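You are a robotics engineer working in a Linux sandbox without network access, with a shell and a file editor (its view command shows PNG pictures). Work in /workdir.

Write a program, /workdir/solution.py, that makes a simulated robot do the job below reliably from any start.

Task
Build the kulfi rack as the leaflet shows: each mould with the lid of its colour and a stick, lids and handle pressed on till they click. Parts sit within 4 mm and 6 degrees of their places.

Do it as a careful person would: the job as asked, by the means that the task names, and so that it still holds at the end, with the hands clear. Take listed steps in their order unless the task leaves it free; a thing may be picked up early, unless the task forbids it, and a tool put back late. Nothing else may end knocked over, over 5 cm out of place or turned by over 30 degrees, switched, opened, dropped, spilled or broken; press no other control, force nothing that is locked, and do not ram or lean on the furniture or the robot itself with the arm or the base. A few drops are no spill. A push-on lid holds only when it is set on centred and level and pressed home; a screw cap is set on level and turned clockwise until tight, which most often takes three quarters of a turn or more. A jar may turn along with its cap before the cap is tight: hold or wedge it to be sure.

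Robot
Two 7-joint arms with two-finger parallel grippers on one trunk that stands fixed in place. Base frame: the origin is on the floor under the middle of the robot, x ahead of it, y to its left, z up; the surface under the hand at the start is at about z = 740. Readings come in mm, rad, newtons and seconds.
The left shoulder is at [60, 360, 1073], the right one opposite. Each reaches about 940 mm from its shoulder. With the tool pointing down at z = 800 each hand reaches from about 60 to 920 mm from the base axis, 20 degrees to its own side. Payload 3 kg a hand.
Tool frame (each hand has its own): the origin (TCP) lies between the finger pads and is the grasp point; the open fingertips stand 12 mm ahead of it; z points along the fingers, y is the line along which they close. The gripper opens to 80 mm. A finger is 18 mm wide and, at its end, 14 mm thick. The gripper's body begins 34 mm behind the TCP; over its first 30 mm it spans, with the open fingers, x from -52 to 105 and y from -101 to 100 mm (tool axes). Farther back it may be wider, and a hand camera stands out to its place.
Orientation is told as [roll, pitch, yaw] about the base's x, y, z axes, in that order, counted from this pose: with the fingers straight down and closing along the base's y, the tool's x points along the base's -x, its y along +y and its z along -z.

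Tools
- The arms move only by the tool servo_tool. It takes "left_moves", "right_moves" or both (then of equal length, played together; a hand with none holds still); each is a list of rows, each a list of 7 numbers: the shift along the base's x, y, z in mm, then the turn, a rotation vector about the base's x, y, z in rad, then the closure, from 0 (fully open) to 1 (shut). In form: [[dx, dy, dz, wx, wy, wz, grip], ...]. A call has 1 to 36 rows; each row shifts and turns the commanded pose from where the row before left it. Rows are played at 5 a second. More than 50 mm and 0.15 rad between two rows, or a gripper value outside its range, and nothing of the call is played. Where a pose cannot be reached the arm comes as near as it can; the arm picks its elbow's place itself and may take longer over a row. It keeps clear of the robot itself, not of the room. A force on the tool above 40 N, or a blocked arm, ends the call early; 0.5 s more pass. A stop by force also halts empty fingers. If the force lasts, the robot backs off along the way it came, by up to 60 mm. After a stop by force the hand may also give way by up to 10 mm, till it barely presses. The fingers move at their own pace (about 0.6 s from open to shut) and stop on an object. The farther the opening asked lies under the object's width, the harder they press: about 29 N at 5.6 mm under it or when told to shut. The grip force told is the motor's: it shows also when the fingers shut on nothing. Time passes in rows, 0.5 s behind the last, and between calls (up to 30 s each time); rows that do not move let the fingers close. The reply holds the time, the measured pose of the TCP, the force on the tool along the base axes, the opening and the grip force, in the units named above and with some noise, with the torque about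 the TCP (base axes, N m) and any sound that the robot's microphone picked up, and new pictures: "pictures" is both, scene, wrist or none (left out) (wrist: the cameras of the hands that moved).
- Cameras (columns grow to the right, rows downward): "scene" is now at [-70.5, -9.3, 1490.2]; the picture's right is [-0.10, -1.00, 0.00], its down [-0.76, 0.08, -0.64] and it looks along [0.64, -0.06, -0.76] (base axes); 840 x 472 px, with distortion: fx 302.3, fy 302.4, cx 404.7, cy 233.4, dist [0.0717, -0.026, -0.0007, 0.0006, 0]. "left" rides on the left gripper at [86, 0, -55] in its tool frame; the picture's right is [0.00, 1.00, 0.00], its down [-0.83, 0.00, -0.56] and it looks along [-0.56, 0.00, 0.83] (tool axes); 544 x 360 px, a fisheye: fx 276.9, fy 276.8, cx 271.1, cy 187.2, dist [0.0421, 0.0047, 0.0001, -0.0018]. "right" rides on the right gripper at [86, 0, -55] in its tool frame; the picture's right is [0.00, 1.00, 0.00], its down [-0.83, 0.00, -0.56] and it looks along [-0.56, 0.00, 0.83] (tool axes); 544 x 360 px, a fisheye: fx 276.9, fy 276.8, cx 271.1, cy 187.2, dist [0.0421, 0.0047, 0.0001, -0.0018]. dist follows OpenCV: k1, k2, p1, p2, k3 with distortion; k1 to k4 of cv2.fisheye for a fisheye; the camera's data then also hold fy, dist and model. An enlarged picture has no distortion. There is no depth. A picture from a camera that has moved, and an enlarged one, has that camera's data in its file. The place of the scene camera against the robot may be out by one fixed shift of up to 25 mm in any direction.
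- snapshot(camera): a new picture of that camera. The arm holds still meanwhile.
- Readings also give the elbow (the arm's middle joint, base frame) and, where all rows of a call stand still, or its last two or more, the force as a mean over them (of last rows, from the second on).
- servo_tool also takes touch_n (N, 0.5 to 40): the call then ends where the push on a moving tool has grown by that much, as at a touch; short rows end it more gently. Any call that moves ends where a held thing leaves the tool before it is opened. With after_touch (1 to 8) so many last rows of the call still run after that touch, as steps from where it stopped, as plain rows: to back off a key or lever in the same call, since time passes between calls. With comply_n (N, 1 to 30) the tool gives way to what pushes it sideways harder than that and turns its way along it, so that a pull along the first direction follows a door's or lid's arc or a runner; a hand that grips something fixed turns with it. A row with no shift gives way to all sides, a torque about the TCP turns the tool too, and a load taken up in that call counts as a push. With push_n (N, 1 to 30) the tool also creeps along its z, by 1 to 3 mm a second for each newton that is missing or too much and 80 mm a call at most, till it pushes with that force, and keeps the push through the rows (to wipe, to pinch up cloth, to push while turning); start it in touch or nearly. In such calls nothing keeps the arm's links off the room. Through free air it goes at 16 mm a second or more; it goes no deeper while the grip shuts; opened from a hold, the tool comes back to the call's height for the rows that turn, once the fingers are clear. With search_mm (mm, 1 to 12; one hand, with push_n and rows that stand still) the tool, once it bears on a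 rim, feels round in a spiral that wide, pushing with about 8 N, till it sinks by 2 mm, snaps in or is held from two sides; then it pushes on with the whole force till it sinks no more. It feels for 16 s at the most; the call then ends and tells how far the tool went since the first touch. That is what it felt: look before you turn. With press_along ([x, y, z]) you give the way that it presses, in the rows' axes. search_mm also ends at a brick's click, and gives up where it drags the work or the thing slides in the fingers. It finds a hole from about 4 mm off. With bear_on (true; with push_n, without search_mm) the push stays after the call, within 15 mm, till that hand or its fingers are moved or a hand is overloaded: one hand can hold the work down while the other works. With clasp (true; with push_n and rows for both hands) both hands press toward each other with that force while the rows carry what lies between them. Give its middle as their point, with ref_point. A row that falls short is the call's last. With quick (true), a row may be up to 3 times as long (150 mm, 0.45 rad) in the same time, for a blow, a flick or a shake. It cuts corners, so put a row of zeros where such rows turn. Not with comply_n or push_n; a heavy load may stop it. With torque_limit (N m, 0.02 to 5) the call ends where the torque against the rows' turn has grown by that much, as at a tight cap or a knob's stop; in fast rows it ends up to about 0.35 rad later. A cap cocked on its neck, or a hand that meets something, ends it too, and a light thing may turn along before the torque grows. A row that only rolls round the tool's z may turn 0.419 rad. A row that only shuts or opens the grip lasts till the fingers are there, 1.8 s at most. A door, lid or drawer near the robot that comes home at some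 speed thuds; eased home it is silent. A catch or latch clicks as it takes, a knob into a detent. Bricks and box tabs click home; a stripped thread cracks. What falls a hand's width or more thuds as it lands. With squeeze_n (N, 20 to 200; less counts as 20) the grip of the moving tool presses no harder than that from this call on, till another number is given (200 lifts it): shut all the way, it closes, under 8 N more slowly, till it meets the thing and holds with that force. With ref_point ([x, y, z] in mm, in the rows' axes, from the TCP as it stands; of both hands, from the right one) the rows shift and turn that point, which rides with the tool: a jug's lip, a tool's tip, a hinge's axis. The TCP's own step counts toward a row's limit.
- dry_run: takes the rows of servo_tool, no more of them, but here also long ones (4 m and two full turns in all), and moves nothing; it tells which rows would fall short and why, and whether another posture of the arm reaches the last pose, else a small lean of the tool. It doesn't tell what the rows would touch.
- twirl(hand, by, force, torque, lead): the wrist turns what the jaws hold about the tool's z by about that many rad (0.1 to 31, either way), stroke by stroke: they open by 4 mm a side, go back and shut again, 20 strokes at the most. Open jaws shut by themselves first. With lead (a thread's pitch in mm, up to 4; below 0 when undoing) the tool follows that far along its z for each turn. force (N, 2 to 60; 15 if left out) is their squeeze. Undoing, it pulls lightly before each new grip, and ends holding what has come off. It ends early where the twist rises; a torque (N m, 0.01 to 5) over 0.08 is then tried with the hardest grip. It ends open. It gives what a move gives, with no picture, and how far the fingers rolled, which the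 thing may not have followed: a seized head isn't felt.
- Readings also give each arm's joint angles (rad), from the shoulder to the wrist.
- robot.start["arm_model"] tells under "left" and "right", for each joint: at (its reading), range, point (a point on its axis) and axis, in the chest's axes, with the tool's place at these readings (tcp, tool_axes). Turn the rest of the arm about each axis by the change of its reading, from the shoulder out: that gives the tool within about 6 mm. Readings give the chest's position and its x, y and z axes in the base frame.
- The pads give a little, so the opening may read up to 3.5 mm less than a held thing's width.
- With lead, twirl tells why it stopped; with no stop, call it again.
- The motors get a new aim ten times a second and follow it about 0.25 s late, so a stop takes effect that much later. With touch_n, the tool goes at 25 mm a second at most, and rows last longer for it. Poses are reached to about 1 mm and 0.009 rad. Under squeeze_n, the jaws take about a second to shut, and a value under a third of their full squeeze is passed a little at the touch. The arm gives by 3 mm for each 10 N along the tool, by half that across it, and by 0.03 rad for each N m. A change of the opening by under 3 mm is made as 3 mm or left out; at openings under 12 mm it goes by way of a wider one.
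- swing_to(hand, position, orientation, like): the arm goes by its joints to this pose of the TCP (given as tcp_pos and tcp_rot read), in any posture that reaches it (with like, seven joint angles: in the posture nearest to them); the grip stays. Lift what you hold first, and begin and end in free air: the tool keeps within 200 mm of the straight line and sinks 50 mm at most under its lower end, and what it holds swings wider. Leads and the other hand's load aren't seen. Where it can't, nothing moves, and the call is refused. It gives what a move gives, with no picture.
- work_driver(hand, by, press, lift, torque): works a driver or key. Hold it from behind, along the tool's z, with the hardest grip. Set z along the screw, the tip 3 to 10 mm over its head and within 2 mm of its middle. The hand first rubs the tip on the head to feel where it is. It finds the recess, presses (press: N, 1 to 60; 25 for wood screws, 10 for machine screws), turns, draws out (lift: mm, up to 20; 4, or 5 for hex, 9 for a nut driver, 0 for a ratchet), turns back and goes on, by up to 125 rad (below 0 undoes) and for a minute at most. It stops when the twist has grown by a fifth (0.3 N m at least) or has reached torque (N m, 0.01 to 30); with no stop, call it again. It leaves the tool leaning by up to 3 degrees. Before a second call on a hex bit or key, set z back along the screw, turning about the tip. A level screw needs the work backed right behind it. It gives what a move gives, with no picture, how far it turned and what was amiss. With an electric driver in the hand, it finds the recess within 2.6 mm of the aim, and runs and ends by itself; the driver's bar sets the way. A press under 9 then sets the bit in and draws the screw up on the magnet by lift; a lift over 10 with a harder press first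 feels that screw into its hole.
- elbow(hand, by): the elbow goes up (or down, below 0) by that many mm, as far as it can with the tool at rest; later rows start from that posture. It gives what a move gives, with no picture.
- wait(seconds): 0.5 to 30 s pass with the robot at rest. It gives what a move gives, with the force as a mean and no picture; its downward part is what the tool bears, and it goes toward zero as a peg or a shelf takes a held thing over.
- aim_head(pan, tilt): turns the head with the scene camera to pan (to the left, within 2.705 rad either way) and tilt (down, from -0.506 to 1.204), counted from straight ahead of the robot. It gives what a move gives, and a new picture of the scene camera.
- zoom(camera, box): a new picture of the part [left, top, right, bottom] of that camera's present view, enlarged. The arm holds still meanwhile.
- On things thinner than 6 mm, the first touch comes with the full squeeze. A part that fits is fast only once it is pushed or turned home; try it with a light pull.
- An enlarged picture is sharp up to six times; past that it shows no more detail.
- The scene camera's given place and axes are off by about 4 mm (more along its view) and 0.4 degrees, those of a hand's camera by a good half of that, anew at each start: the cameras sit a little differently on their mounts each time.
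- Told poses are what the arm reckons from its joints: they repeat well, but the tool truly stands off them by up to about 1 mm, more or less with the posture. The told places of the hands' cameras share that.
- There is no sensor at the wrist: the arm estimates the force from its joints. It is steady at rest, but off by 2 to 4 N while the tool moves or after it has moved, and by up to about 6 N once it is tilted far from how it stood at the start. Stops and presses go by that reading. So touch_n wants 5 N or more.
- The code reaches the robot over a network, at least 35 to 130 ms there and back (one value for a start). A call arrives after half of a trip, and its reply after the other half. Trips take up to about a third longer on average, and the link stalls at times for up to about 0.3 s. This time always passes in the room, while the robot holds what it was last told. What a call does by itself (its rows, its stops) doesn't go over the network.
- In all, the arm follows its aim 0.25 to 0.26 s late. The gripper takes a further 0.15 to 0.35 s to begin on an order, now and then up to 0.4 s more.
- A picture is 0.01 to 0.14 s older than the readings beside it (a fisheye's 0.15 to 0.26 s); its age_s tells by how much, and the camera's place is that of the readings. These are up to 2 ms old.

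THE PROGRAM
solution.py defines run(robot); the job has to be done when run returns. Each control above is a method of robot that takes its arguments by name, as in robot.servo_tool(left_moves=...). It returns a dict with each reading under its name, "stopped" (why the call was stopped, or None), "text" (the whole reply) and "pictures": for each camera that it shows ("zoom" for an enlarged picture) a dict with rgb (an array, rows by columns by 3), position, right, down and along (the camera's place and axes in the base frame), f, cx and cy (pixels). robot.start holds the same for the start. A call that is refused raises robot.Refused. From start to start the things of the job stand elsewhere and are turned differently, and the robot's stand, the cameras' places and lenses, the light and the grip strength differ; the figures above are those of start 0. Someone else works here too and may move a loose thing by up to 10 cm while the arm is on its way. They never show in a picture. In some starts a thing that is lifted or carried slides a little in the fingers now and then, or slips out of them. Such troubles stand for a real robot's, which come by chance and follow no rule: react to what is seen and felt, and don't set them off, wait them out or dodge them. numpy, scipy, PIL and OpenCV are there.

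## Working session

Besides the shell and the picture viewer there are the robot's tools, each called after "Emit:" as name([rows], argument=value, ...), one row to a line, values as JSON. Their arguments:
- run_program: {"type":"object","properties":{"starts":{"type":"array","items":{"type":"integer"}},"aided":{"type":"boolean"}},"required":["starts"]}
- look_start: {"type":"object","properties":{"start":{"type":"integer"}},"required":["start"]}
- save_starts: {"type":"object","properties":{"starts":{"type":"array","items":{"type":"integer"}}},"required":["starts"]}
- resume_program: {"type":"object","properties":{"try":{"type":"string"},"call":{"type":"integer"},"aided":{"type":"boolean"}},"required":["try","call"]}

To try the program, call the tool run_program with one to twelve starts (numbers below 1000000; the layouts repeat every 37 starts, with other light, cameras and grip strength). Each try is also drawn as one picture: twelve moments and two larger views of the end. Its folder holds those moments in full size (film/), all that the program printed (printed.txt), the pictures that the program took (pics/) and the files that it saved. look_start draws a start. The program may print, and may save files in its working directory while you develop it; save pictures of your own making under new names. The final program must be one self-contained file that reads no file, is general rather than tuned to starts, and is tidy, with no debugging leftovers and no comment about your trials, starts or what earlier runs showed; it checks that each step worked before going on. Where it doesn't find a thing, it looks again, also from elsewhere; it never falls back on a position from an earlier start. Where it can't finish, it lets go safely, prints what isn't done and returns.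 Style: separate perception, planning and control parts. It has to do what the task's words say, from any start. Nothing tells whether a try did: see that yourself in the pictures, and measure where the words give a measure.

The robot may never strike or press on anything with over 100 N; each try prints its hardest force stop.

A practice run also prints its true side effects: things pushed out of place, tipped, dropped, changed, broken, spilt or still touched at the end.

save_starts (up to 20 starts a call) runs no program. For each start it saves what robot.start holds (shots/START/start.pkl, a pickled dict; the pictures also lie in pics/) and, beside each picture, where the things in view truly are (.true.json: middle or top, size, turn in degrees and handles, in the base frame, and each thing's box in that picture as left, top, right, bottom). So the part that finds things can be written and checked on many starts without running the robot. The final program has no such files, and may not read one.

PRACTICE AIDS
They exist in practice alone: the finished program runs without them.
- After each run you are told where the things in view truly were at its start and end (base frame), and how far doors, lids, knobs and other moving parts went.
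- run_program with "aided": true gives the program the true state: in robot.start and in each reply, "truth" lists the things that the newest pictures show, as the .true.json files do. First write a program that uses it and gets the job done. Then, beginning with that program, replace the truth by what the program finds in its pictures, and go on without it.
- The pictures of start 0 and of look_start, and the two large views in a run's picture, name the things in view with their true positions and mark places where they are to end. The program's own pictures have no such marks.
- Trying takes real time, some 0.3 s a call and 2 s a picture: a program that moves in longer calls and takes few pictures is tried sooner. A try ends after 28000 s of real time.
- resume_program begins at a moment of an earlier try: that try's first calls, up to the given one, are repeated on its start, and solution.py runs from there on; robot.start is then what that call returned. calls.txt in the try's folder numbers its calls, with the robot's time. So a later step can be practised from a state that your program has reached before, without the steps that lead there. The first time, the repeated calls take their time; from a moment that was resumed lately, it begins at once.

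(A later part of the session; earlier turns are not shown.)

Emit:
run_program(starts=[1,35,6,2,5,10,12,13,14,15,16,17], aided=true)

```text
start 1: the program ran to its end; ended at 894 s after 452 calls; force stops 0; side effects: none; picture: runs/024_start1/film.png
truly, at the start (base frame, mm): kulfi rack base middle [661.0, 16.0, 753.0], turned -135.0 degrees; rack post middle [538.0, -168.0, 782.0], turned -137.0 degrees; rack post middle [485.0, -217.0, 782.0], turned -137.0 degrees; holed deck middle [585.0, 150.0, 762.0], turned -138.0 degrees; orange kulfi mould middle [840.0, 69.0, 782.0], turned 27.0 degrees; bamboo stick middle [578.0, -185.0, 810.0], turned -137.0 degrees; green kulfi mould middle [823.0, 281.0, 782.0], turned 6.0 degrees; bamboo stick middle [552.0, -210.0, 810.0], turned -137.0 degrees; pink kulfi mould middle [777.0, 181.0, 782.0], turned 166.0 degrees; bamboo stick middle [526.0, -234.0, 810.0], turned -137.0 degrees; purple kulfi mould middle [733.0, -50.0, 782.0], turned -41.0 degrees; bamboo stick middle [499.0, -259.0, 810.0], turned -137.0 degrees; orange mould lid middle [476.0, -101.0, 749.0], turned 129.0 degrees; green mould lid middle [580.0, -303.0, 749.0], turned -81.0 degrees; pink mould lid middle [379.0, -108.0, 749.0], turned -61.0 degrees; purple mould lid middle [452.0, -12.0, 749.0], turned -142.0 degrees
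truly, at the end (base frame, mm): kulfi rack base middle [661.0, 16.0, 753.0], turned -135.0 degrees; rack post middle [747.0, 102.0, 784.0], turned -81.0 degrees; rack post middle [574.0, -70.0, 784.0], turned -134.0 degrees; holed deck middle [661.0, 16.0, 800.0], turned 45.0 degrees; orange kulfi mould middle [718.0, 73.0, 792.0], turned 112.0 degrees; bamboo stick middle [602.0, -43.0, 817.0], turned -139.0 degrees; green kulfi mould middle [681.0, 35.0, 792.0], turned 48.0 degrees; bamboo stick middle [642.0, -1.0, 817.0], turned -141.0 degrees; pink kulfi mould middle [642.0, -2.0, 792.0], turned -148.0 degrees; purple kulfi mould middle [603.0, -42.0, 792.0], turned -46.0 degrees; bamboo stick middle [718.0, 73.0, 817.0], turned -141.0 degrees; orange mould lid middle [718.0, 73.0, 837.0], turned 130.0 degrees; green mould lid middle [681.0, 35.0, 837.0], turned -110.0 degrees; pink mould lid middle [642.0, -2.0, 837.0], turned -72.0 degrees; purple mould lid middle [603.0, -42.0, 837.0], turned -141.0 degrees; bow handle middle [661.0, 16.0, 859.0], turned -135.0 degrees
  291 ** left post: the post can't be set there as it is held
  291 ** left post: the post can't be set there as it is held
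  291 ** left post: the post can't be set there as it is held
  526 ** untwist right [ 162.3  -69.2 -115.7   77.5  -58.9   65.3  -30.3]
  894 ** The rack is built.

start 35: the program ran to its end; ended at 540 s after 305 calls; force stops 0; side effects: none; picture: runs/024_start35/film.png
truly, at the start (base frame, mm): kulfi rack base middle [530.0, 344.0, 753.0], turned -74.0 degrees; rack post middle [543.0, 109.0, 782.0], turned -86.0 degrees; rack post middle [549.0, 37.0, 782.0], turned -86.0 degrees; holed deck middle [363.0, 337.0, 762.0], turned -92.0 degrees; orange kulfi mould middle [483.0, 560.0, 782.0], turned 168.0 degrees; bamboo stick middle [582.0, 130.0, 810.0], turned -86.0 degrees; green kulfi mould middle [434.0, 640.0, 782.0], turned 175.0 degrees; bamboo stick middle [585.0, 94.0, 810.0], turned -86.0 degrees; pink kulfi mould middle [591.0, 583.0, 782.0], turned -35.0 degrees; bamboo stick middle [587.0, 58.0, 810.0], turned -86.0 degrees; purple kulfi mould middle [365.0, 577.0, 782.0], turned -119.0 degrees; bamboo stick middle [590.0, 22.0, 810.0], turned -86.0 degrees; orange mould lid middle [761.0, 73.0, 749.0], turned 65.0 degrees; green mould lid middle [341.0, 92.0, 749.0], turned -178.0 degrees; pink mould lid middle [454.0, 64.0, 749.0], turned -176.0 degrees; purple mould lid middle [424.0, 150.0, 749.0], turned -109.0 degrees
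truly, at the end (base frame, mm): kulfi rack base middle [530.0, 344.0, 753.0], turned -74.0 degrees; rack post middle [497.0, 462.0, 784.0], turned 173.0 degrees; rack post middle [563.0, 227.0, 784.0], turned 173.0 degrees; holed deck middle [346.0, 337.0, 762.0], turned -92.0 degrees; orange kulfi mould middle [483.0, 560.0, 782.0], turned 168.0 degrees; bamboo stick middle [582.0, 130.0, 810.0], turned -86.0 degrees; green kulfi mould middle [434.0, 640.0, 782.0], turned 175.0 degrees; bamboo stick middle [585.0, 94.0, 810.0], turned -86.0 degrees; pink kulfi mould middle [591.0, 583.0, 782.0], turned -35.0 degrees; bamboo stick middle [587.0, 58.0, 810.0], turned -86.0 degrees; purple kulfi mould middle [365.0, 577.0, 782.0], turned -119.0 degrees; bamboo stick middle [590.0, 22.0, 810.0], turned -86.0 degrees; orange mould lid middle [761.0, 73.0, 749.0], turned 65.0 degrees; green mould lid middle [341.0, 92.0, 749.0], turned -178.0 degrees; pink mould lid middle [454.0, 64.0, 749.0], turned -176.0 degrees; purple mould lid middle [424.0, 150.0, 749.0], turned -109.0 degrees
  530 ** Giving up: the next step can't be done
  540 ** Not done: deck, orange mould, green mould, pink mould, purple mould, orange lid, green lid, pink lid,

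start 6: the program ran to its end; ended at 796 s after 408 calls; force stops 0; side effects: none; picture: runs/024_start6/film.png
truly, at the start (base frame, mm): kulfi rack base middle [612.0, -49.0, 753.0], turned -131.0 degrees; rack post middle [477.0, -225.0, 782.0], turned -129.0 degrees; rack post middle [432.0, -280.0, 782.0], turned -129.0 degrees; holed deck middle [505.0, 57.0, 762.0], turned -131.0 degrees; orange kulfi mould middle [616.0, -179.0, 782.0], turned -55.0 degrees; bamboo stick middle [520.0, -236.0, 810.0], turned -129.0 degrees; green kulfi mould middle [924.0, 88.0, 782.0], turned 15.0 degrees; bamboo stick middle [497.0, -264.0, 810.0], turned -129.0 degrees; pink kulfi mould middle [765.0, 214.0, 782.0], turned 75.0 degrees; bamboo stick middle [474.0, -292.0, 810.0], turned -129.0 degrees; purple kulfi mould middle [683.0, 161.0, 782.0], turned 9.0 degrees; bamboo stick middle [451.0, -320.0, 810.0], turned -129.0 degrees; orange mould lid middle [319.0, -183.0, 749.0], turned 79.0 degrees; green mould lid middle [355.0, -105.0, 749.0], turned -67.0 degrees; pink mould lid middle [439.0, -157.0, 749.0], turned 26.0 degrees; purple mould lid middle [591.0, -350.0, 749.0], turned -60.0 degrees
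truly, at the end (base frame, mm): kulfi rack base middle [612.0, -49.0, 753.0], turned -131.0 degrees; rack post middle [692.0, 44.0, 784.0], turned 12.0 degrees; rack post middle [533.0, -142.0, 784.0], turned -101.0 degrees; holed deck middle [612.0, -49.0, 800.0], turned 49.0 degrees; orange kulfi mould middle [665.0, 11.0, 792.0], turned -31.0 degrees; bamboo stick middle [596.0, -71.0, 818.0], turned -125.0 degrees; green kulfi mould middle [629.0, -30.0, 792.0], turned 103.0 degrees; bamboo stick middle [629.0, -30.0, 817.0], turned -124.0 degrees; pink kulfi mould middle [596.0, -70.0, 792.0], turned 48.0 degrees; bamboo stick middle [666.0, 10.0, 817.0], turned -123.0 degrees; purple kulfi mould middle [560.0, -111.0, 792.0], turned 7.0 degrees; bamboo stick middle [560.0, -112.0, 818.0], turned -132.0 degrees; orange mould lid middle [665.0, 11.0, 837.0], turned 83.0 degrees; green mould lid middle [629.0, -30.0, 837.0], turned -67.0 degrees; pink mould lid middle [596.0, -70.0, 837.0], turned 38.0 degrees; purple mould lid middle [560.0, -111.0, 837.0], turned -60.0 degrees
  163 ** untwist right [-76.4 -39.4 112.3 148.8  44.   21.8  53.4]
  204 ** untwist right [-121.7  -56.2  141.1   81.7   64.7   54.2  -92.3]
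  223 ** untwist right [-88.3 -12.  103.2 160.7 -41.4  12.  110.5]
  258 ** untwist right [-110.4  -23.6  138.3  140.7  -14.     9.8   71.4]
  640 ** untwist right [-112.5  -49.9  130.9   84.2   39.7   64.6  -46. ]
  796 ** The rack is built.

start 2: the program ran to its end; ended at 1022 s after 476 calls; force stops 0; side effects: none; picture: runs/024_start2/film.png
truly, at the start (base frame, mm): kulfi rack base middle [702.0, 68.0, 753.0], turned -136.0 degrees; rack post middle [638.0, -142.0, 782.0], turned -148.0 degrees; rack post middle [577.0, -181.0, 782.0], turned -148.0 degrees; holed deck middle [586.0, 162.0, 762.0], turned -135.0 degrees; orange kulfi mould middle [816.0, 249.0, 782.0], turned -162.0 degrees; bamboo stick middle [675.0, -166.0, 810.0], turned -148.0 degrees; green kulfi mould middle [867.0, 310.0, 782.0], turned -9.0 degrees; bamboo stick middle [644.0, -186.0, 810.0], turned -148.0 degrees; pink kulfi mould middle [754.0, 315.0, 782.0], turned 54.0 degrees; bamboo stick middle [614.0, -205.0, 810.0], turned -148.0 degrees; purple kulfi mould middle [872.0, 203.0, 782.0], turned 14.0 degrees; bamboo stick middle [583.0, -224.0, 810.0], turned -148.0 degrees; orange mould lid middle [412.0, -72.0, 749.0], turned 168.0 degrees; green mould lid middle [487.0, -15.0, 749.0], turned -89.0 degrees; pink mould lid middle [485.0, -136.0, 749.0], turned -103.0 degrees; purple mould lid middle [555.0, -74.0, 749.0], turned -134.0 degrees
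truly, at the end (base frame, mm): kulfi rack base middle [702.0, 68.0, 753.0], turned -136.0 degrees; rack post middle [616.0, -18.0, 784.0], turned -25.0 degrees; rack post middle [792.0, 151.0, 784.0], turned -92.0 degrees; holed deck middle [705.0, 65.0, 800.0], turned 44.0 degrees; orange kulfi mould middle [763.0, 123.0, 793.0], turned -164.0 degrees; bamboo stick middle [763.0, 122.0, 818.0], turned -150.0 degrees; green kulfi mould middle [724.0, 83.0, 794.0], turned 71.0 degrees; bamboo stick middle [725.0, 80.0, 818.0], turned -141.0 degrees; pink kulfi mould middle [687.0, 47.0, 794.0], turned 14.0 degrees; bamboo stick middle [646.0, 8.0, 818.0], turned -156.0 degrees; purple kulfi mould middle [645.0, 9.0, 793.0], turned 90.0 degrees; bamboo stick middle [689.0, 44.0, 819.0], turned -140.0 degrees; orange mould lid middle [763.0, 122.0, 837.0], turned 168.0 degrees; green mould lid middle [726.0, 80.0, 838.0], turned -86.0 degrees; pink mould lid middle [690.0, 43.0, 838.0], turned -108.0 degrees; purple mould lid middle [646.0, 8.0, 837.0], turned -136.0 degrees
 1000 ** untwist left [  4.8 -26.7  12.9 134.8   6.   71.3  14.3]
 1009 ** handle: no part can be brought there
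 1009 ** untwist left [  4.8 -26.7  12.9 134.8   6.   71.3  14.3]
 1018 ** handle: no part can be brought there
 1018 ** Giving up: the next step can't be done
 1022 ** Not done: handle

start 5: the program ran to its end; ended at 1069 s after 422 calls; force stops 0; side effects: none; picture: runs/024_start5/film.png
truly, at the start (base frame, mm): kulfi rack base middle [590.0, 39.0, 753.0], turned -101.0 degrees; rack post middle [610.0, -167.0, 782.0], turned -90.0 degrees; rack post middle [610.0, -239.0, 782.0], turned -90.0 degrees; holed deck middle [420.0, 25.0, 762.0], turned -100.0 degrees; orange kulfi mould middle [545.0, 275.0, 782.0], turned -52.0 degrees; bamboo stick middle [650.0, -149.0, 810.0], turned -90.0 degrees; green kulfi mould middle [651.0, 323.0, 782.0], turned 30.0 degrees; bamboo stick middle [650.0, -185.0, 810.0], turned -90.0 degrees; pink kulfi mould middle [444.0, 277.0, 782.0], turned 163.0 degrees; bamboo stick middle [650.0, -221.0, 810.0], turned -90.0 degrees; purple kulfi mould middle [568.0, 365.0, 782.0], turned 117.0 degrees; bamboo stick middle [650.0, -257.0, 810.0], turned -90.0 degrees; orange mould lid middle [403.0, -259.0, 749.0], turned -142.0 degrees; green mould lid middle [425.0, -186.0, 749.0], turned -95.0 degrees; pink mould lid middle [509.0, -259.0, 749.0], turned 146.0 degrees; purple mould lid middle [534.0, -182.0, 749.0], turned 18.0 degrees
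truly, at the end (base frame, mm): kulfi rack base middle [590.0, 39.0, 753.0], turned -101.0 degrees; rack post middle [567.0, -81.0, 784.0], turned 25.0 degrees; rack post middle [612.0, 159.0, 784.0], turned -31.0 degrees; holed deck middle [589.0, 38.0, 800.0], turned 80.0 degrees; orange kulfi mould middle [603.0, 118.0, 792.0], turned -57.0 degrees; bamboo stick middle [584.0, 11.0, 817.0], turned -81.0 degrees; green kulfi mould middle [596.0, 66.0, 792.0], turned 19.0 degrees; bamboo stick middle [596.0, 65.0, 817.0], turned -80.0 degrees; pink kulfi mould middle [584.0, 11.0, 792.0], turned 156.0 degrees; bamboo stick middle [603.0, 117.0, 817.0], turned -87.0 degrees; purple kulfi mould middle [575.0, -40.0, 792.0], turned 100.0 degrees; bamboo stick middle [640.0, -54.0, 742.0], turned 0.0 degrees; orange mould lid middle [603.0, 118.0, 837.0], turned -123.0 degrees; green mould lid middle [596.0, 66.0, 837.0], turned -80.0 degrees; pink mould lid middle [584.0, 11.0, 837.0], turned 146.0 degrees; purple mould lid middle [575.0, -40.0, 837.0], turned 40.0 degrees
 1001 ** untwist right [  5.1 -26.7  12.6 134.8   5.9  71.4  14.4]
 1033 ** purple stick: no part can be brought there
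 1033 ** untwist right [  5.1 -26.7  12.6 134.8   5.9  71.4  14.4]
 1065 ** purple stick: no part can be brought there
 1065 ** Giving up: the next step can't be done
 1069 ** Not done: purple stick, handle

start 10: the program ran to its end; ended at 771 s after 417 calls; force stops 0; side effects: none; picture: runs/024_start10/film.png
truly, at the start (base frame, mm): kulfi rack base middle [635.0, -169.0, 753.0], turned -127.0 degrees; rack post middle [568.0, -382.0, 782.0], turned -129.0 degrees; rack post middle [522.0, -438.0, 782.0], turned -129.0 degrees; holed deck middle [523.0, 4.0, 762.0], turned -131.0 degrees; orange kulfi mould middle [775.0, 33.0, 782.0], turned 176.0 degrees; bamboo stick middle [610.0, -394.0, 810.0], turned -129.0 degrees; green kulfi mould middle [699.0, 151.0, 782.0], turned -85.0 degrees; bamboo stick middle [587.0, -421.0, 810.0], turned -129.0 degrees; pink kulfi mould middle [800.0, 132.0, 782.0], turned 131.0 degrees; bamboo stick middle [564.0, -449.0, 810.0], turned -129.0 degrees; purple kulfi mould middle [830.0, -17.0, 782.0], turned -3.0 degrees; bamboo stick middle [542.0, -477.0, 810.0], turned -129.0 degrees; orange mould lid middle [302.0, -273.0, 749.0], turned -135.0 degrees; green mould lid middle [329.0, -175.0, 749.0], turned 10.0 degrees; pink mould lid middle [435.0, -312.0, 749.0], turned -142.0 degrees; purple mould lid middle [436.0, -170.0, 749.0], turned -41.0 degrees
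truly, at the end (base frame, mm): kulfi rack base middle [635.0, -169.0, 753.0], turned -127.0 degrees; rack post middle [709.0, -71.0, 784.0], turned -31.0 degrees; rack post middle [562.0, -266.0, 784.0], turned -104.0 degrees; holed deck middle [635.0, -169.0, 800.0], turned -127.0 degrees; orange kulfi mould middle [684.0, -106.0, 792.0], turned 179.0 degrees; bamboo stick middle [587.0, -235.0, 818.0], turned -141.0 degrees; green kulfi mould middle [651.0, -147.0, 792.0], turned -82.0 degrees; bamboo stick middle [650.0, -148.0, 817.0], turned -129.0 degrees; pink kulfi mould middle [619.0, -190.0, 792.0], turned 63.0 degrees; bamboo stick middle [683.0, -106.0, 817.0], turned -128.0 degrees; purple kulfi mould middle [587.0, -234.0, 792.0], turned 20.0 degrees; bamboo stick middle [619.0, -191.0, 818.0], turned -125.0 degrees; orange mould lid middle [684.0, -106.0, 837.0], turned -80.0 degrees; green mould lid middle [651.0, -147.0, 837.0], turned 9.0 degrees; pink mould lid middle [619.0, -190.0, 837.0], turned -149.0 degrees; purple mould lid middle [587.0, -234.0, 837.0], turned -40.0 degrees
  179 ** untwist right [-117.3  -33.2  126.1  141.2   33.9   11.8   36.8]
  585 ** orange stick: the stick slipped out of the fingers
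  586 ** locate stick [ 609.8 -394.5  855.6]
  598 ** located stick True [ 610.7 -396.2  808.9] lean 3
  771 ** The rack is built.

start 12: the program ran to its end; ended at 764 s after 405 calls; force stops 0; side effects: none; picture: runs/024_start12/film.png
truly, at the start (base frame, mm): kulfi rack base middle [690.0, -72.0, 753.0], turned -130.0 degrees; rack post middle [532.0, -234.0, 782.0], turned -136.0 degrees; rack post middle [480.0, -284.0, 782.0], turned -136.0 degrees; holed deck middle [565.0, 52.0, 762.0], turned -141.0 degrees; orange kulfi mould middle [702.0, 183.0, 782.0], turned -79.0 degrees; bamboo stick middle [572.0, -250.0, 810.0], turned -136.0 degrees; green kulfi mould middle [814.0, 91.0, 782.0], turned 173.0 degrees; bamboo stick middle [546.0, -275.0, 810.0], turned -136.0 degrees; pink kulfi mould middle [886.0, 145.0, 782.0], turned 104.0 degrees; bamboo stick middle [520.0, -300.0, 810.0], turned -136.0 degrees; purple kulfi mould middle [816.0, 207.0, 782.0], turned -149.0 degrees; bamboo stick middle [494.0, -325.0, 810.0], turned -136.0 degrees; orange mould lid middle [363.0, -179.0, 749.0], turned -30.0 degrees; green mould lid middle [501.0, -163.0, 749.0], turned 75.0 degrees; pink mould lid middle [420.0, -243.0, 749.0], turned -129.0 degrees; purple mould lid middle [624.0, -313.0, 749.0], turned 31.0 degrees
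truly, at the end (base frame, mm): kulfi rack base middle [690.0, -72.0, 753.0], turned -130.0 degrees; rack post middle [612.0, -166.0, 784.0], turned -130.0 degrees; rack post middle [768.0, 21.0, 784.0], turned -26.0 degrees; holed deck middle [690.0, -73.0, 800.0], turned 50.0 degrees; orange kulfi mould middle [742.0, -11.0, 792.0], turned -35.0 degrees; bamboo stick middle [707.0, -53.0, 817.0], turned -136.0 degrees; green kulfi mould middle [707.0, -53.0, 792.0], turned -172.0 degrees; bamboo stick middle [637.0, -136.0, 818.0], turned -131.0 degrees; pink kulfi mould middle [673.0, -94.0, 792.0], turned 125.0 degrees; bamboo stick middle [741.0, -11.0, 817.0], turned -145.0 degrees; purple kulfi mould middle [637.0, -135.0, 792.0], turned -158.0 degrees; bamboo stick middle [673.0, -94.0, 817.0], turned -136.0 degrees; orange mould lid middle [742.0, -11.0, 837.0], turned -131.0 degrees; green mould lid middle [707.0, -53.0, 837.0], turned 14.0 degrees; pink mould lid middle [673.0, -94.0, 837.0], turned -113.0 degrees; purple mould lid middle [637.0, -135.0, 837.0], turned 37.0 degrees
  156 ** untwist right [-90.8 -28.6 118.3 159.3  20.8  -3.7  50.4]
  764 ** The rack is built.

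start 13: the program ran to its end; ended at 817 s after 304 calls; force stops 0; side effects: none; picture: runs/024_start13/film.png
truly, at the start (base frame, mm): kulfi rack base middle [529.0, -21.0, 753.0], turned -95.0 degrees; rack post middle [568.0, -228.0, 782.0], turned -93.0 degrees; rack post middle [564.0, -300.0, 782.0], turned -93.0 degrees; holed deck middle [354.0, -59.0, 762.0], turned -88.0 degrees; orange kulfi mould middle [472.0, 176.0, 782.0], turned -135.0 degrees; bamboo stick middle [609.0, -212.0, 810.0], turned -93.0 degrees; green kulfi mould middle [409.0, 250.0, 782.0], turned -80.0 degrees; bamboo stick middle [607.0, -248.0, 810.0], turned -93.0 degrees; pink kulfi mould middle [566.0, 298.0, 782.0], turned 7.0 degrees; bamboo stick middle [605.0, -284.0, 810.0], turned -93.0 degrees; purple kulfi mould middle [382.0, 161.0, 782.0], turned -72.0 degrees; bamboo stick middle [604.0, -320.0, 810.0], turned -93.0 degrees; orange mould lid middle [448.0, -303.0, 749.0], turned -93.0 degrees; green mould lid middle [351.0, -283.0, 749.0], turned 176.0 degrees; pink mould lid middle [762.0, -226.0, 749.0], turned 56.0 degrees; purple mould lid middle [486.0, -213.0, 749.0], turned -87.0 degrees
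truly, at the end (base frame, mm): kulfi rack base middle [529.0, -21.0, 753.0], turned -95.0 degrees; rack post middle [518.0, -142.0, 784.0], turned 39.0 degrees; rack post middle [540.0, 101.0, 784.0], turned -35.0 degrees; holed deck middle [529.0, -20.0, 800.0], turned 85.0 degrees; orange kulfi mould middle [536.0, 60.0, 792.0], turned -135.0 degrees; bamboo stick middle [609.0, -212.0, 810.0], turned -93.0 degrees; green kulfi mould middle [583.0, 167.0, 758.0], turned 143.0 degrees; bamboo stick middle [607.0, -248.0, 810.0], turned -93.0 degrees; pink kulfi mould middle [527.0, -46.0, 792.0], turned 8.0 degrees; bamboo stick middle [605.0, -284.0, 810.0], turned -93.0 degrees; purple kulfi mould middle [522.0, -100.0, 792.0], turned -81.0 degrees; bamboo stick middle [603.0, -320.0, 810.0], turned -93.0 degrees; orange mould lid middle [448.0, -303.0, 749.0], turned -93.0 degrees; green mould lid middle [351.0, -283.0, 749.0], turned 176.0 degrees; pink mould lid middle [762.0, -226.0, 749.0], turned 56.0 degrees; purple mould lid middle [486.0, -213.0, 749.0], turned -87.0 degrees
  747 ** untwist left [  3.3 -26.7  14.2 134.7   6.5  71.5  13.8]
  780 ** green mould: no part can be brought there
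  780 ** untwist left [  3.3 -26.7  14.2 134.6   6.5  71.6  13.8]
  813 ** green mould: no part can be brought there
  813 ** Giving up: the next step can't be done
  817 ** Not done: green mould, orange lid, green lid, pink lid, purple lid, orange stick, green stick, pink s

start 14: the program ran to its end; ended at 789 s after 395 calls; force stops 0; side effects: none; picture: runs/024_start14/film.png
truly, at the start (base frame, mm): kulfi rack base middle [685.0, -23.0, 753.0], turned 35.0 degrees; rack post middle [524.0, -175.0, 782.0], turned -121.0 degrees; rack post middle [488.0, -237.0, 782.0], turned -121.0 degrees; holed deck middle [535.0, 78.0, 762.0], turned -134.0 degrees; orange kulfi mould middle [906.0, 155.0, 782.0], turned -156.0 degrees; bamboo stick middle [568.0, -180.0, 810.0], turned -121.0 degrees; green kulfi mould middle [741.0, 239.0, 782.0], turned 129.0 degrees; bamboo stick middle [549.0, -211.0, 810.0], turned -121.0 degrees; pink kulfi mould middle [814.0, 180.0, 782.0], turned 11.0 degrees; bamboo stick middle [531.0, -242.0, 810.0], turned -121.0 degrees; purple kulfi mould middle [664.0, 210.0, 782.0], turned 31.0 degrees; bamboo stick middle [513.0, -273.0, 810.0], turned -121.0 degrees; orange mould lid middle [320.0, -131.0, 749.0], turned -147.0 degrees; green mould lid middle [377.0, -57.0, 749.0], turned 79.0 degrees; pink mould lid middle [383.0, -189.0, 749.0], turned -124.0 degrees; purple mould lid middle [446.0, -147.0, 749.0], turned -135.0 degrees
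truly, at the end (base frame, mm): kulfi rack base middle [685.0, -23.0, 753.0], turned 35.0 degrees; rack post middle [784.0, 48.0, 784.0], turned -131.0 degrees; rack post middle [585.0, -93.0, 784.0], turned 79.0 degrees; holed deck middle [686.0, -23.0, 800.0], turned 35.0 degrees; orange kulfi mould middle [753.0, 24.0, 792.0], turned -145.0 degrees; bamboo stick middle [662.0, -40.0, 818.0], turned -117.0 degrees; green kulfi mould middle [708.0, -8.0, 792.0], turned 162.0 degrees; bamboo stick middle [620.0, -70.0, 817.0], turned -122.0 degrees; pink kulfi mould middle [663.0, -39.0, 792.0], turned 35.0 degrees; bamboo stick middle [752.0, 24.0, 818.0], turned -117.0 degrees; purple kulfi mould middle [620.0, -69.0, 792.0], turned -17.0 degrees; bamboo stick middle [708.0, -8.0, 817.0], turned -122.0 degrees; orange mould lid middle [753.0, 24.0, 837.0], turned -161.0 degrees; green mould lid middle [708.0, -8.0, 837.0], turned 76.0 degrees; pink mould lid middle [663.0, -39.0, 837.0], turned -127.0 degrees; purple mould lid middle [620.0, -69.0, 837.0], turned -137.0 degrees
  199 ** untwist right [-108.   -17.8  129.1  157.2   -4.2   -4.8   44.2]
  625 ** untwist right [-121.7  -57.4  135.1   71.5   44.8   54.2  -18.6]
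  788 ** The rack is built.

start 15: the program ran to its end; ended at 784 s after 406 calls; force stops 0; side effects: none; picture: runs/024_start15/film.png
truly, at the start (base frame, mm): kulfi rack base middle [643.0, -28.0, 753.0], turned -135.0 degrees; rack post middle [519.0, -198.0, 782.0], turned -129.0 degrees; rack post middle [473.0, -254.0, 782.0], turned -129.0 degrees; holed deck middle [535.0, 80.0, 762.0], turned -135.0 degrees; orange kulfi mould middle [791.0, 89.0, 782.0], turned 70.0 degrees; bamboo stick middle [561.0, -210.0, 810.0], turned -129.0 degrees; green kulfi mould middle [750.0, 216.0, 782.0], turned 91.0 degrees; bamboo stick middle [538.0, -238.0, 810.0], turned -129.0 degrees; pink kulfi mould middle [890.0, 182.0, 782.0], turned -101.0 degrees; bamboo stick middle [516.0, -266.0, 810.0], turned -129.0 degrees; purple kulfi mould middle [657.0, 211.0, 782.0], turned -43.0 degrees; bamboo stick middle [493.0, -293.0, 810.0], turned -129.0 degrees; orange mould lid middle [362.0, -122.0, 749.0], turned -76.0 degrees; green mould lid middle [388.0, -37.0, 749.0], turned 45.0 degrees; pink mould lid middle [550.0, -353.0, 749.0], turned -88.0 degrees; purple mould lid middle [475.0, -127.0, 749.0], turned -173.0 degrees
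truly, at the end (base frame, mm): kulfi rack base middle [643.0, -28.0, 753.0], turned -135.0 degrees; rack post middle [730.0, 57.0, 784.0], turned -7.0 degrees; rack post middle [557.0, -114.0, 784.0], turned -128.0 degrees; holed deck middle [644.0, -28.0, 801.0], turned 45.0 degrees; orange kulfi mould middle [701.0, 29.0, 792.0], turned 64.0 degrees; bamboo stick middle [625.0, -48.0, 817.0], turned -122.0 degrees; green kulfi mould middle [662.0, -9.0, 792.0], turned 68.0 degrees; bamboo stick middle [661.0, -9.0, 818.0], turned -122.0 degrees; pink kulfi mould middle [626.0, -47.0, 792.0], turned -30.0 degrees; bamboo stick middle [701.0, 28.0, 818.0], turned -129.0 degrees; purple kulfi mould middle [586.0, -86.0, 792.0], turned -82.0 degrees; bamboo stick middle [586.0, -87.0, 817.0], turned -127.0 degrees; orange mould lid middle [701.0, 29.0, 837.0], turned -76.0 degrees; green mould lid middle [662.0, -9.0, 837.0], turned 41.0 degrees; pink mould lid middle [626.0, -47.0, 837.0], turned -126.0 degrees; purple mould lid middle [586.0, -86.0, 837.0], turned -167.0 degrees
  165 ** untwist right [-81.9 -42.5 117.3 143.7  34.2  15.8  56.6]
  455 ** untwist right [-59.2 -35.5 110.9 152.   69.7  35.5 -92.2]
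  784 ** The rack is built.

start 16: the program ran to its end; ended at 741 s after 388 calls; force stops 0; side effects: none; picture: runs/024_start16/film.png
truly, at the start (base frame, mm): kulfi rack base middle [575.0, 28.0, 753.0], turned -91.0 degrees; rack post middle [701.0, -165.0, 782.0], turned -102.0 degrees; rack post middle [685.0, -235.0, 782.0], turned -102.0 degrees; holed deck middle [434.0, 44.0, 762.0], turned -85.0 degrees; orange kulfi mould middle [660.0, 95.0, 782.0], turned 11.0 degrees; bamboo stick middle [743.0, -156.0, 810.0], turned -102.0 degrees; green kulfi mould middle [500.0, 246.0, 782.0], turned 41.0 degrees; bamboo stick middle [736.0, -191.0, 810.0], turned -102.0 degrees; pink kulfi mould middle [565.0, 350.0, 782.0], turned 96.0 degrees; bamboo stick middle [728.0, -226.0, 810.0], turned -102.0 degrees; purple kulfi mould middle [638.0, 271.0, 782.0], turned 104.0 degrees; bamboo stick middle [721.0, -262.0, 810.0], turned -102.0 degrees; orange mould lid middle [421.0, -274.0, 749.0], turned -87.0 degrees; green mould lid middle [431.0, -197.0, 749.0], turned 21.0 degrees; pink mould lid middle [600.0, -173.0, 749.0], turned -102.0 degrees; purple mould lid middle [524.0, -166.0, 749.0], turned -81.0 degrees
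truly, at the end (base frame, mm): kulfi rack base middle [575.0, 28.0, 753.0], turned -91.0 degrees; rack post middle [573.0, -94.0, 784.0], turned -62.0 degrees; rack post middle [577.0, 150.0, 784.0], turned 15.0 degrees; holed deck middle [575.0, 29.0, 800.0], turned 89.0 degrees; orange kulfi mould middle [576.0, 109.0, 792.0], turned 32.0 degrees; bamboo stick middle [572.0, -53.0, 817.0], turned -100.0 degrees; green kulfi mould middle [574.0, 55.0, 792.0], turned -45.0 degrees; bamboo stick middle [573.0, 1.0, 817.0], turned -96.0 degrees; pink kulfi mould middle [573.0, 2.0, 792.0], turned 117.0 degrees; bamboo stick middle [574.0, 54.0, 817.0], turned -96.0 degrees; purple kulfi mould middle [573.0, -53.0, 792.0], turned 111.0 degrees; bamboo stick middle [576.0, 109.0, 817.0], turned -96.0 degrees; orange mould lid middle [576.0, 109.0, 837.0], turned -59.0 degrees; green mould lid middle [574.0, 55.0, 837.0], turned 18.0 degrees; pink mould lid middle [573.0, 2.0, 837.0], turned -112.0 degrees; purple mould lid middle [573.0, -53.0, 837.0], turned -82.0 degrees
  426 ** untwist right [ 129.9  -17.  -123.8  154.5  -37.7   27.6   16.7]
  741 ** The rack is built.

start 17: the program ran to its end; ended at 972 s after 480 calls; force stops 0; side effects: none; picture: runs/024_start17/film.png
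truly, at the start (base frame, mm): kulfi rack base middle [649.0, 6.0, 753.0], turned -132.0 degrees; rack post middle [515.0, -196.0, 782.0], turned -138.0 degrees; rack post middle [462.0, -244.0, 782.0], turned -138.0 degrees; holed deck middle [532.0, 96.0, 762.0], turned -137.0 degrees; orange kulfi mould middle [823.0, 148.0, 782.0], turned 132.0 degrees; bamboo stick middle [555.0, -214.0, 810.0], turned -138.0 degrees; green kulfi mould middle [755.0, 227.0, 782.0], turned -21.0 degrees; bamboo stick middle [529.0, -238.0, 810.0], turned -138.0 degrees; pink kulfi mould middle [817.0, 265.0, 782.0], turned 159.0 degrees; bamboo stick middle [502.0, -262.0, 810.0], turned -138.0 degrees; purple kulfi mould middle [696.0, 275.0, 782.0], turned 71.0 degrees; bamboo stick middle [475.0, -286.0, 810.0], turned -138.0 degrees; orange mould lid middle [639.0, -305.0, 749.0], turned 64.0 degrees; green mould lid middle [363.0, -96.0, 749.0], turned -138.0 degrees; pink mould lid middle [412.0, -189.0, 749.0], turned -137.0 degrees; purple mould lid middle [470.0, -126.0, 749.0], turned -104.0 degrees
truly, at the end (base frame, mm): kulfi rack base middle [649.0, 6.0, 753.0], turned -132.0 degrees; rack post middle [567.0, -85.0, 784.0], turned 48.0 degrees; rack post middle [731.0, 96.0, 784.0], turned -5.0 degrees; holed deck middle [649.0, 6.0, 800.0], turned 48.0 degrees; orange kulfi mould middle [705.0, 66.0, 792.0], turned 137.0 degrees; bamboo stick middle [630.0, -15.0, 817.0], turned -142.0 degrees; green kulfi mould middle [668.0, 26.0, 792.0], turned -14.0 degrees; bamboo stick middle [704.0, 66.0, 817.0], turned -142.0 degrees; pink kulfi mould middle [630.0, -15.0, 792.0], turned 76.0 degrees; bamboo stick middle [592.0, -55.0, 818.0], turned 66.0 degrees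; purple kulfi mould middle [593.0, -55.0, 792.0], turned 53.0 degrees; bamboo stick middle [669.0, 26.0, 817.0], turned -138.0 degrees; orange mould lid middle [705.0, 66.0, 837.0], turned 65.0 degrees; green mould lid middle [668.0, 26.0, 837.0], turned -143.0 degrees; pink mould lid middle [630.0, -15.0, 837.0], turned -150.0 degrees; purple mould lid middle [593.0, -55.0, 837.0], turned -109.0 degrees
  441 ** located pink mould True [835.4 196.4 758.1] lean 85
  747 ** orange stick: the stick slipped out of the fingers
  747 ** locate stick [ 571.3 -148.   947.9]
  770 ** located stick True [ 490.9 -152.1  742.5] lean 90
  914 ** untwist right [ 21.9  22.1  -4.  132.7 130.8  67.3  20.3]
  972 ** The rack is built.
```

```bash
cd /workdir; for s in 35 2 5 13; do echo "== $s"; grep -n -E "STEP|\*\*" runs/024_start$s/log.txt | cut -c1-130 | awk '{k=$0; sub(/^[0-9]+: *[0-9]+ /,"",k); if (seen[substr(k,1,40)]++<2) print}' ; done
```

```text
== 35
120:  150 STEP left post l-21:11 [542.4 109.1 782.2]
140:  190 STEP right post l-28:8 [548.1  37.3 782.3]
162:  240 STEP deck r-21/:96 ASIDE [345.6 337.1 760. ] [362.6 336.7 764.5]
184:  276 STEP deck r-14:92 ASIDE [345.6 337.1 760. ] [345.6 337.1 764.5]
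205:  305 STEP deck r-14:92 ASIDE [345.6 337.1 760. ] [345.6 337.1 764.5]
364:  530 ** Giving up: the next step can't be done
367:  540 ** Not done: deck, orange mould, green mould, pink mould, purple mould, orange lid, green lid, pink lid, purple lid, ora
== 2
119:  140 STEP left post l-21:16 [ 577.1 -181.3  782. ]
141:  189 STEP right post r-28:10 [ 637.9 -142.7  782.1]
151:  207 ** right post: the post slipped out of the fingers
153:  208 ** locate post [ 636.1 -141.8  830.6]
169:  226 ** located post True [ 635.4 -143.4  780.7] lean 0
170:  226 STEP right post r-28:10 [ 635.4 -143.4  780.7]
193:  280 ** untwist right [-131.6   43.9  149.4   97.4  -23.6  120.    13. ]
198:  293 STEP deck l-21/:22 [586.9 161.3 764.5]
221:  340 STEP orange mould l+7:2 [816.4 248.5 782.4]
243:  374 STEP green mould l+21:5 [867.1 310.3 782.8]
265:  409 STEP pink mould l+7:3 [754.6 314.2 782.8]
287:  444 STEP purple mould l+21:7 [872.9 202.4 782.4]
307:  480 STEP orange lid l+0:2 [412.7 -72.6 749.6]
328:  514 STEP green lid l+0:2 [486.9 -15.3 749.6]
350:  557 ** untwist left [ 112.8   38.2 -155.4   98.8   16.4  115.6  -39.8]
355:  572 STEP pink lid r-7:1 [ 485.5 -137.4  749.6]
376:  605 STEP purple lid r+0:1 [555.3 -74.3 749.6]
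398:  644 STEP orange stick l-21:6 [ 674.8 -166.6  810.7]
419:  687 STEP green stick r-14:3 [ 644.4 -185.9  810.6]
439:  720 STEP pink stick r-7:1 [ 583.7 -224.5  810.5]
459:  752 STEP purple stick r+0:1 [ 614.1 -205.2  810.5]
482:  793 STEP handle l+7:2 [619.  128.3 804.6]
492:  814 ** handle: the handle slipped out of the fingers
494:  816 ** locate handle [618.1 128.7 850.9]
608:  922 ** located handle True [700.4  53.4 783.7] lean 38
611:  928 ** untwist left [  0.5  29.2  25.9  95.4 -14.7  58.6 -29.1]
615:  945 ** handle: no part can be brought there
616:  945 ** untwist left [  3.1 -26.8  14.3 134.8   6.7  71.4  13.8]
620:  954 ** handle: no part can be brought there
621:  954 ** untwist left [  3.1 -26.9  14.3 134.8   6.7  71.4  13.7]
626:  964 ** untwist left [  3.1 -26.9  14.3 134.8   6.7  71.4  13.7]
641:  991 ** untwist left [  4.8 -26.7  12.9 134.8   6.   71.3  14.4]
646: 1000 ** untwist left [  4.8 -26.7  12.9 134.8   6.   71.3  14.3]
656: 1018 ** Giving up: the next step can't be done
658: 1022 ** Not done: handle
== 5
118:  154 STEP left post r-21:9 [ 609.7 -239.6  781.9]
137:  188 STEP right post r-21:9 [ 609.7 -167.6  781.7]
160:  236 ** untwist right [-132.7   43.7  150.    97.7  -23.5  119.7   12.7]
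165:  249 STEP deck l-21/:17 [419.7  24.5 764.5]
186:  294 STEP orange mould l+0:1 [544.7 274.4 782.6]
206:  328 STEP green mould l+0:2 [650.6 322.2 782.5]
228:  362 STEP pink mould l+7:2 [444.2 276.4 782.7]
248:  394 ** untwist left [-104.   -42.2  132.2  102.2   31.4   57.2  -55.5]
252:  404 STEP purple mould l+0:2 [568.1 364.8 782.5]
275:  446 STEP orange lid r+7:4 [ 401.9 -259.5  749.6]
296:  483 STEP green lid r+0:2 [ 424.5 -186.8  749.6]
304:  496 ** green lid: the green lid slipped out of the fingers
306:  498 ** locate green lid [ 424.9 -188.2  797.9]
324:  514 ** located green lid True [ 424.7 -186.9  749.5] lean 0
325:  514 STEP green lid r+0:2 [ 424.7 -186.9  749.5]
347:  550 STEP pink lid r+0:1 [ 508.5 -259.8  749.6]
368:  582 STEP purple lid r+0:1 [ 533.6 -182.3  749.6]
390:  612 STEP orange stick r+0:2 [ 649.7 -257.1  810.5]
399:  627 ** orange stick: the stick slipped out of the fingers
400:  627 ** locate stick [ 631.9 -110.3  962.7]
410:  639 ** located stick True [640.3 -67.  741.4] lean 90
412:  639 STEP orange stick r+0:2 [ 649.9 -225.4  810.3]
432:  673 STEP green stick r+0:1 [ 648.7 -189.4  810.2]
452:  705 STEP pink stick r+0:1 [ 647.6 -153.4  810.2]
473:  735 ** untwist right [ 16.4  28.   20.8 105.2 -12.8  49.9 -20.4]
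477:  773 ** purple stick: no part can be brought there
478:  773 ** untwist right [  3.3 -26.9  14.2 134.8   6.7  71.3  13.9]
482:  805 ** purple stick: no part can be brought there
483:  805 ** untwist right [  3.3 -26.9  14.1 134.8   6.7  71.4  13.7]
488:  838 ** untwist right [  3.3 -26.9  14.1 134.8   6.7  71.4  13.7]
503:  936 ** untwist right [  5.1 -26.7  12.6 134.8   5.9  71.4  14.4]
508:  968 ** untwist right [  5.1 -26.7  12.6 134.8   5.9  71.4  14.4]
523: 1065 ** Giving up: the next step can't be done
525: 1069 ** Not done: purple stick, handle
== 13
108:  141 STEP left post r-21:9 [ 564.3 -300.6  781.5]
129:  186 STEP right post r-21:12 [ 568.2 -228.7  781.7]
151:  230 STEP deck r-18/:20 [354.3 -59.2 764.5]
175:  288 STEP orange mould l+0:1 [471.9 175.7 782.7]
195:  321 STEP green mould l+14:2 [409.6 250.4 782.6]
204:  335 ** green mould: the green mould slipped out of the fingers
205:  335 ** locate green mould [409.6 249.1 906.8]
216:  353 ** located green mould True [436.4 281.7 758.2] lean 85
218:  353 STEP pink mould l+0:2 [567.3 296.8 782.7]
220:  363 ** untwist left [ 123.8  -29.6 -118.7  132.6  -41.8   40.4  -15.1]
245:  405 STEP green mould l-35:25 [436.4 281.7 758.2]
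254:  430 ** green mould: the green mould slipped out of the fingers
255:  430 ** locate green mould [482.  143.  901.8]
280:  474 ** located green mould True [398.5 256.4 758.4] lean 85
282:  474 STEP purple mould l+7:3 [382.6 161.4 782.7]
302:  510 STEP green mould l+84:40 ASIDE [530.6 295.5 740. ] [398.5 256.4 758.4]
322:  575 STEP green mould l+0:2 [530.6 295.5 782.6]
332:  595 ** locate green mould [531.4 142.3 905.3]
344:  609 ** located green mould True [583.  167.1 758.3] lean 85
345:  609 ** untwist left [-47.8  23.5  67.7 120.2 -27.2  53.8 -84.9]
349:  648 ** green mould: no part can be brought there
350:  648 ** untwist left [  3.3 -26.7  14.2 134.6   6.6  71.6  13.9]
354:  681 ** green mould: no part can be brought there
355:  681 ** untwist left [  3.3 -26.7  14.2 134.7   6.5  71.5  13.8]
360:  714 ** untwist left [  3.3 -26.7  14.2 134.6   6.5  71.7  13.8]
365:  747 ** untwist left [  3.3 -26.7  14.2 134.7   6.5  71.5  13.8]
375:  813 ** Giving up: the next step can't be done
377:  817 ** Not done: green mould, orange lid, green lid, pink lid, purple lid, orange stick, green stick, pink stick, purple sti
```

```bash
cd /workdir && ls runs/024_start5 runs/024_start5/film | head -40; sed -n '390,412p' runs/024_start5/log.txt | cut -c1-200; sed -n '482,494p' runs/024_start2/log.txt | cut -c1-200; sed -n '195,205p;245,255p;322,332p' runs/024_start13/log.txt | cut -c1-200
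```

```text
runs/024_start5:
calls.txt
film
film.png
fits.pkl
joints.pkl
log.txt
pics
printed.txt
solution.py

runs/024_start5/film:
00_0s.png
01_47s.png
02_92s.png
03_123s.png
04_169s.png
05_215s.png
06_306s.png
07_380s.png
08_478s.png
09_600s.png
10_902s.png
11_1069s.png
  612 STEP orange stick r+0:2 [ 649.7 -257.1  810.5]
  616    #313 r 12  [ 650.  -256.8  910. ] [-0.3 -0.1 52.2] F [-0.5  0.5  1.9] gap 50.0
  616  fit163 sight stick q0.89 d [ 0.4 -5.1  0. ] lean 0.1 dyaw 0.0 ERR [-0.9 -2.2  0.5] tilt 0
  617    #315 r 3  [ 650.1 -262.4  894.5] [ 0.   0.2 52.8] F [-0.3  1.7  0.8] gap 21.9
  619    #316 r 6 {'touch_n': 10} [ 650.4 -262.8  864.9] [ 0.1  0.2 52.8] F [-0.2  2.8  1.2] gap 21.9
  620    #317 r 2  [ 650.4 -262.8  865.2] [ 0.   0.2 52.8] F [-0.2  2.8  1.3] gap 21.9
  621    #318 r 3  [ 650.4 -262.4  865.2] [ 0.1  0.2 52.8] F [-0.2  1.8  1.4] gap 4.8
  623    #319 r 7  [ 649.9 -261.9  913. ] [ 0.   0.2 52.8] F [0.  2.2 0.9] gap 4.8
  627    #321 r 31  [ 631.9 -110.3 1017.4] [ 0.2  0.2 51.4] F [-0.4  2.6  0.4] gap 0.0 heard: thud stopped in row 16 (right hand): the held thing left the tool
  627 ** orange stick: the stick slipped out of the fingers
  627 ** locate stick [ 631.9 -110.3  962.7]
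  630    #322 wait
  632    #324 r 6  [ 612.2 -145.5  974.8] [ 0.1 -0.1 60.1] F [-0.1  2.2  0.4] gap 79.6
  632  fit164 guess stick q0.28 d [-8.6  6.   0. ] lean 1.1 dyaw 0.0 ERR [ -8.5 -32.2   0.5] tilt 0
  632  fit165 find stick q0.86 d [-1.1  2.6 -0. ] lean 90.0 dyaw 179.5 ERR [ 0.3 -2.2  0.5] tilt 90
  635    #327 r 8  [633.3 -95.3 975.3] [ 0.2  0.  79.8] F [-0.8  1.6  0.7] gap 79.6
  635  fit166 inspect stick q0.83 d [ -0.1 -11.6  -0. ] lean 90.0 dyaw 0.2 ERR [  0.2 -13.8   0.4] tilt 90
  639    #330 r 16  [602.3 -81.3 975.2] [-0.2  0.1 20.3] F [-0.1  0.   1.1] gap 79.6
  639  fit167 confirm stick q0.57 d [-0.   4.6 -0.1] lean 90.0 dyaw -0.0 ERR [ 0.2 -9.2  0.3] tilt 90
  639  fit168 confirm stick q0.73 d [ 0.1  0.8 -1.1] lean 90.2 dyaw -0.4 ERR [  0.3 -13.   -0.6] tilt 90
  639 ** located stick True [640.3 -67.  741.4] lean 90
  639  fit169 sight holder q0.54 d [-0.3 -4.9 -0.1] lean 0.1 dyaw 1.8
  639 STEP orange stick r+0:2 [ 649.9 -225.4  810.3]
  793 STEP handle l+7:2 [619.  128.3 804.6]
  800    #404 l 28  [683.3 102.  975. ] [  0.    0.1 -59.7] F [-1.5 -0.5 -0.6] gap 79.7
  800  fit184 sight deck q0.69 d [ 0.2 -0.1  0.1] lean 0.0 dyaw 0.1 ERR [ 1.  -0.2  0.6] tilt 0
  806    #406 l 20  [619.3 128.3 955.7] [  24.5    6.3 -132.5] F [-1.3 -0.2  0.9] gap 49.7
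  806  fit185 sight handle q0.70 d [-0.3  0.5 -0.2] lean 0.2 dyaw 0.1
  808    #408 l 7  [619.1 129.5 880.8] [  24.5    6.3 -132.4] F [-1.9 -0.8  0.1] gap 35.6
  810    #409 l 6 {'touch_n': 10} [619.1 129.4 851.9] [  24.5    6.3 -132.5] F [-3.1 -1.1  0.5] gap 35.6
  811    #410 l 2  [619.1 129.4 852.1] [  24.5    6.3 -132.5] F [-2.7 -1.1  0.6] gap 35.6
  813    #411 l 3  [619.2 129.4 852.1] [  24.5    6.3 -132.5] F [-2.6 -1.4  0.4] gap 15.4
  814    #412 l 7  [618.5 129.4 898.6] [  24.6    6.3 -132.4] F [-2.2 -0.2 -0.4] gap 0.0 stopped in row 6 (left hand): the held thing left the tool
  814 ** handle: the handle slipped out of the fingers
  816    #413 l 2  [618.8 129.5 900.1] [  24.5    6.3 -132.4] F [-2.9 -1.  -1.3] gap 35.9
  816 ** locate handle [618.1 128.7 850.9]
  321 STEP green mould l+14:2 [409.6 250.4 782.6]
  325    #145 l 12  [409.6 249.9 869.5] [  0.   13.9 -62.6] F [ 0.2 -1.5 -1.2] gap 61.9
  325  fit105 sight green mould q0.88 d [-0.8 -0.8  0.1] lean 0.1 dyaw 0.0 ERR [-0.3 -0.5  0.6] tilt 0
  326    #147 l 3  [408.9 249.1 846.4] [  0.1  14.2 -62.9] F [-0.1  0.   0.2] gap 61.9
  328    #148 l 7 {'touch_n': 10} [408.5 249.3 816. ] [  0.1  14.3 -62.9] F [-0.9 -0.2  1.2] gap 61.9
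  330    #149 l 2  [408.6 249.4 816.1] [  0.1  14.2 -62.9] F [-1.   0.2  1.3] gap 61.9
  331    #150 l 3  [408.6 249.4 816. ] [  0.1  14.2 -62.9] F [-0.8 -0.1  1.5] gap 41.7
  333    #151 l 7  [409.1 249.5 864.4] [  0.1  14.3 -62.9] F [-1.1  0.1 -2.6] gap 41.7
  335    #153 l 24  [409.4 249.2 940.1] [  0.3  13.9 -62.9] F [ 0.1  1.3 -0.6] gap 6.2 heard: thud stopped in row 6 (left hand): the held thing left the tool
  335 ** green mould: the green mould slipped out of the fingers
  335 ** locate green mould [409.6 249.1 906.8]
  405 STEP green mould l-35:25 [436.4 281.7 758.2]
  414    #191 l 28  [458.9 309.3 828.9] [ 0.2 50.3 50.8] F [-0.4 -0.9  1.1] gap 61.9
  414  fit118 sight green mould q0.56 d [0.6 0.1 0. ] lean 85.3 dyaw -0.3 ERR [-0.1 -0.2  0.2] tilt 85
  416    #193 l 4  [459.  308.8 803.2] [ 0.2 50.3 50.7] F [-0.3 -1.4  1.5] gap 61.9
  418    #194 l 8 {'touch_n': 10} [459.3 308.8 763.8] [ 0.2 50.3 50.8] F [-0.2 -0.8  1.5] gap 61.9
  419    #195 l 2  [459.2 308.7 763.7] [ 0.2 50.3 50.8] F [-0.1 -0.8  1.6] gap 61.9
  421    #196 l 3  [459.3 308.7 763.7] [ 0.1 50.3 50.8] F [-0.1 -0.8  1.5] gap 41.4
  423    #197 l 7  [458.9 308.6 811.1] [ 0.2 50.2 50.8] F [-0.3 -1.4 -2. ] gap 41.4
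  430    #199 l 36  [500.3 138.  931.6] [ -0.3   1.7 -15.5] F [-0.3  0.  -0.7] gap 0.0 heard: thud stopped in row 32 (left hand): the held thing left the tool
  430 ** green mould: the green mould slipped out of the fingers
  430 ** locate green mould [482.  143.  901.8]
  575 STEP green mould l+0:2 [530.6 295.5 782.6]
  582    #266 l 29  [530.8 295.1 867.7] [ -0.2   0.  -50.4] F [-0.4  0.2 -0.1] gap 62.2
  582  fit144 sight green mould q0.87 d [ 1.1 -0.7 -0.1] lean 0.0 dyaw 0.0 ERR [-0.3 -0.3  0.4] tilt 0
  584    #268 l 3  [531.8 295.  846.1] [ -0.2   0.  -50.4] F [-1.2 -1.  -0.3] gap 62.2
  586    #269 l 7 {'touch_n': 10} [531.4 294.6 814. ] [ -0.2   0.  -50.4] F [0.1 0.2 0.9] gap 62.2
  587    #270 l 2  [531.4 294.8 814.2] [ -0.2   0.  -50.4] F [0.1 0.3 0.9] gap 62.2
  589    #271 l 3  [531.9 295.  814.2] [ -0.2   0.  -50.4] F [-0.1 -0.1 -0.6] gap 42.0
  591    #272 l 7  [531.8 294.8 861.8] [ -0.2   0.  -50.4] F [-0.1  0.8 -2.5] gap 42.0
  595    #274 l 25  [531.1 142.3 937. ] [  0.2  -0.1 -54.1] F [ 0.3  0.5 -1. ] gap 0.0 heard: thud stopped in row 14 (left hand): the held thing left the tool
  595 ** green mould: the green mould slipped out of the fingers
  595 ** locate green mould [531.4 142.3 905.3]
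```

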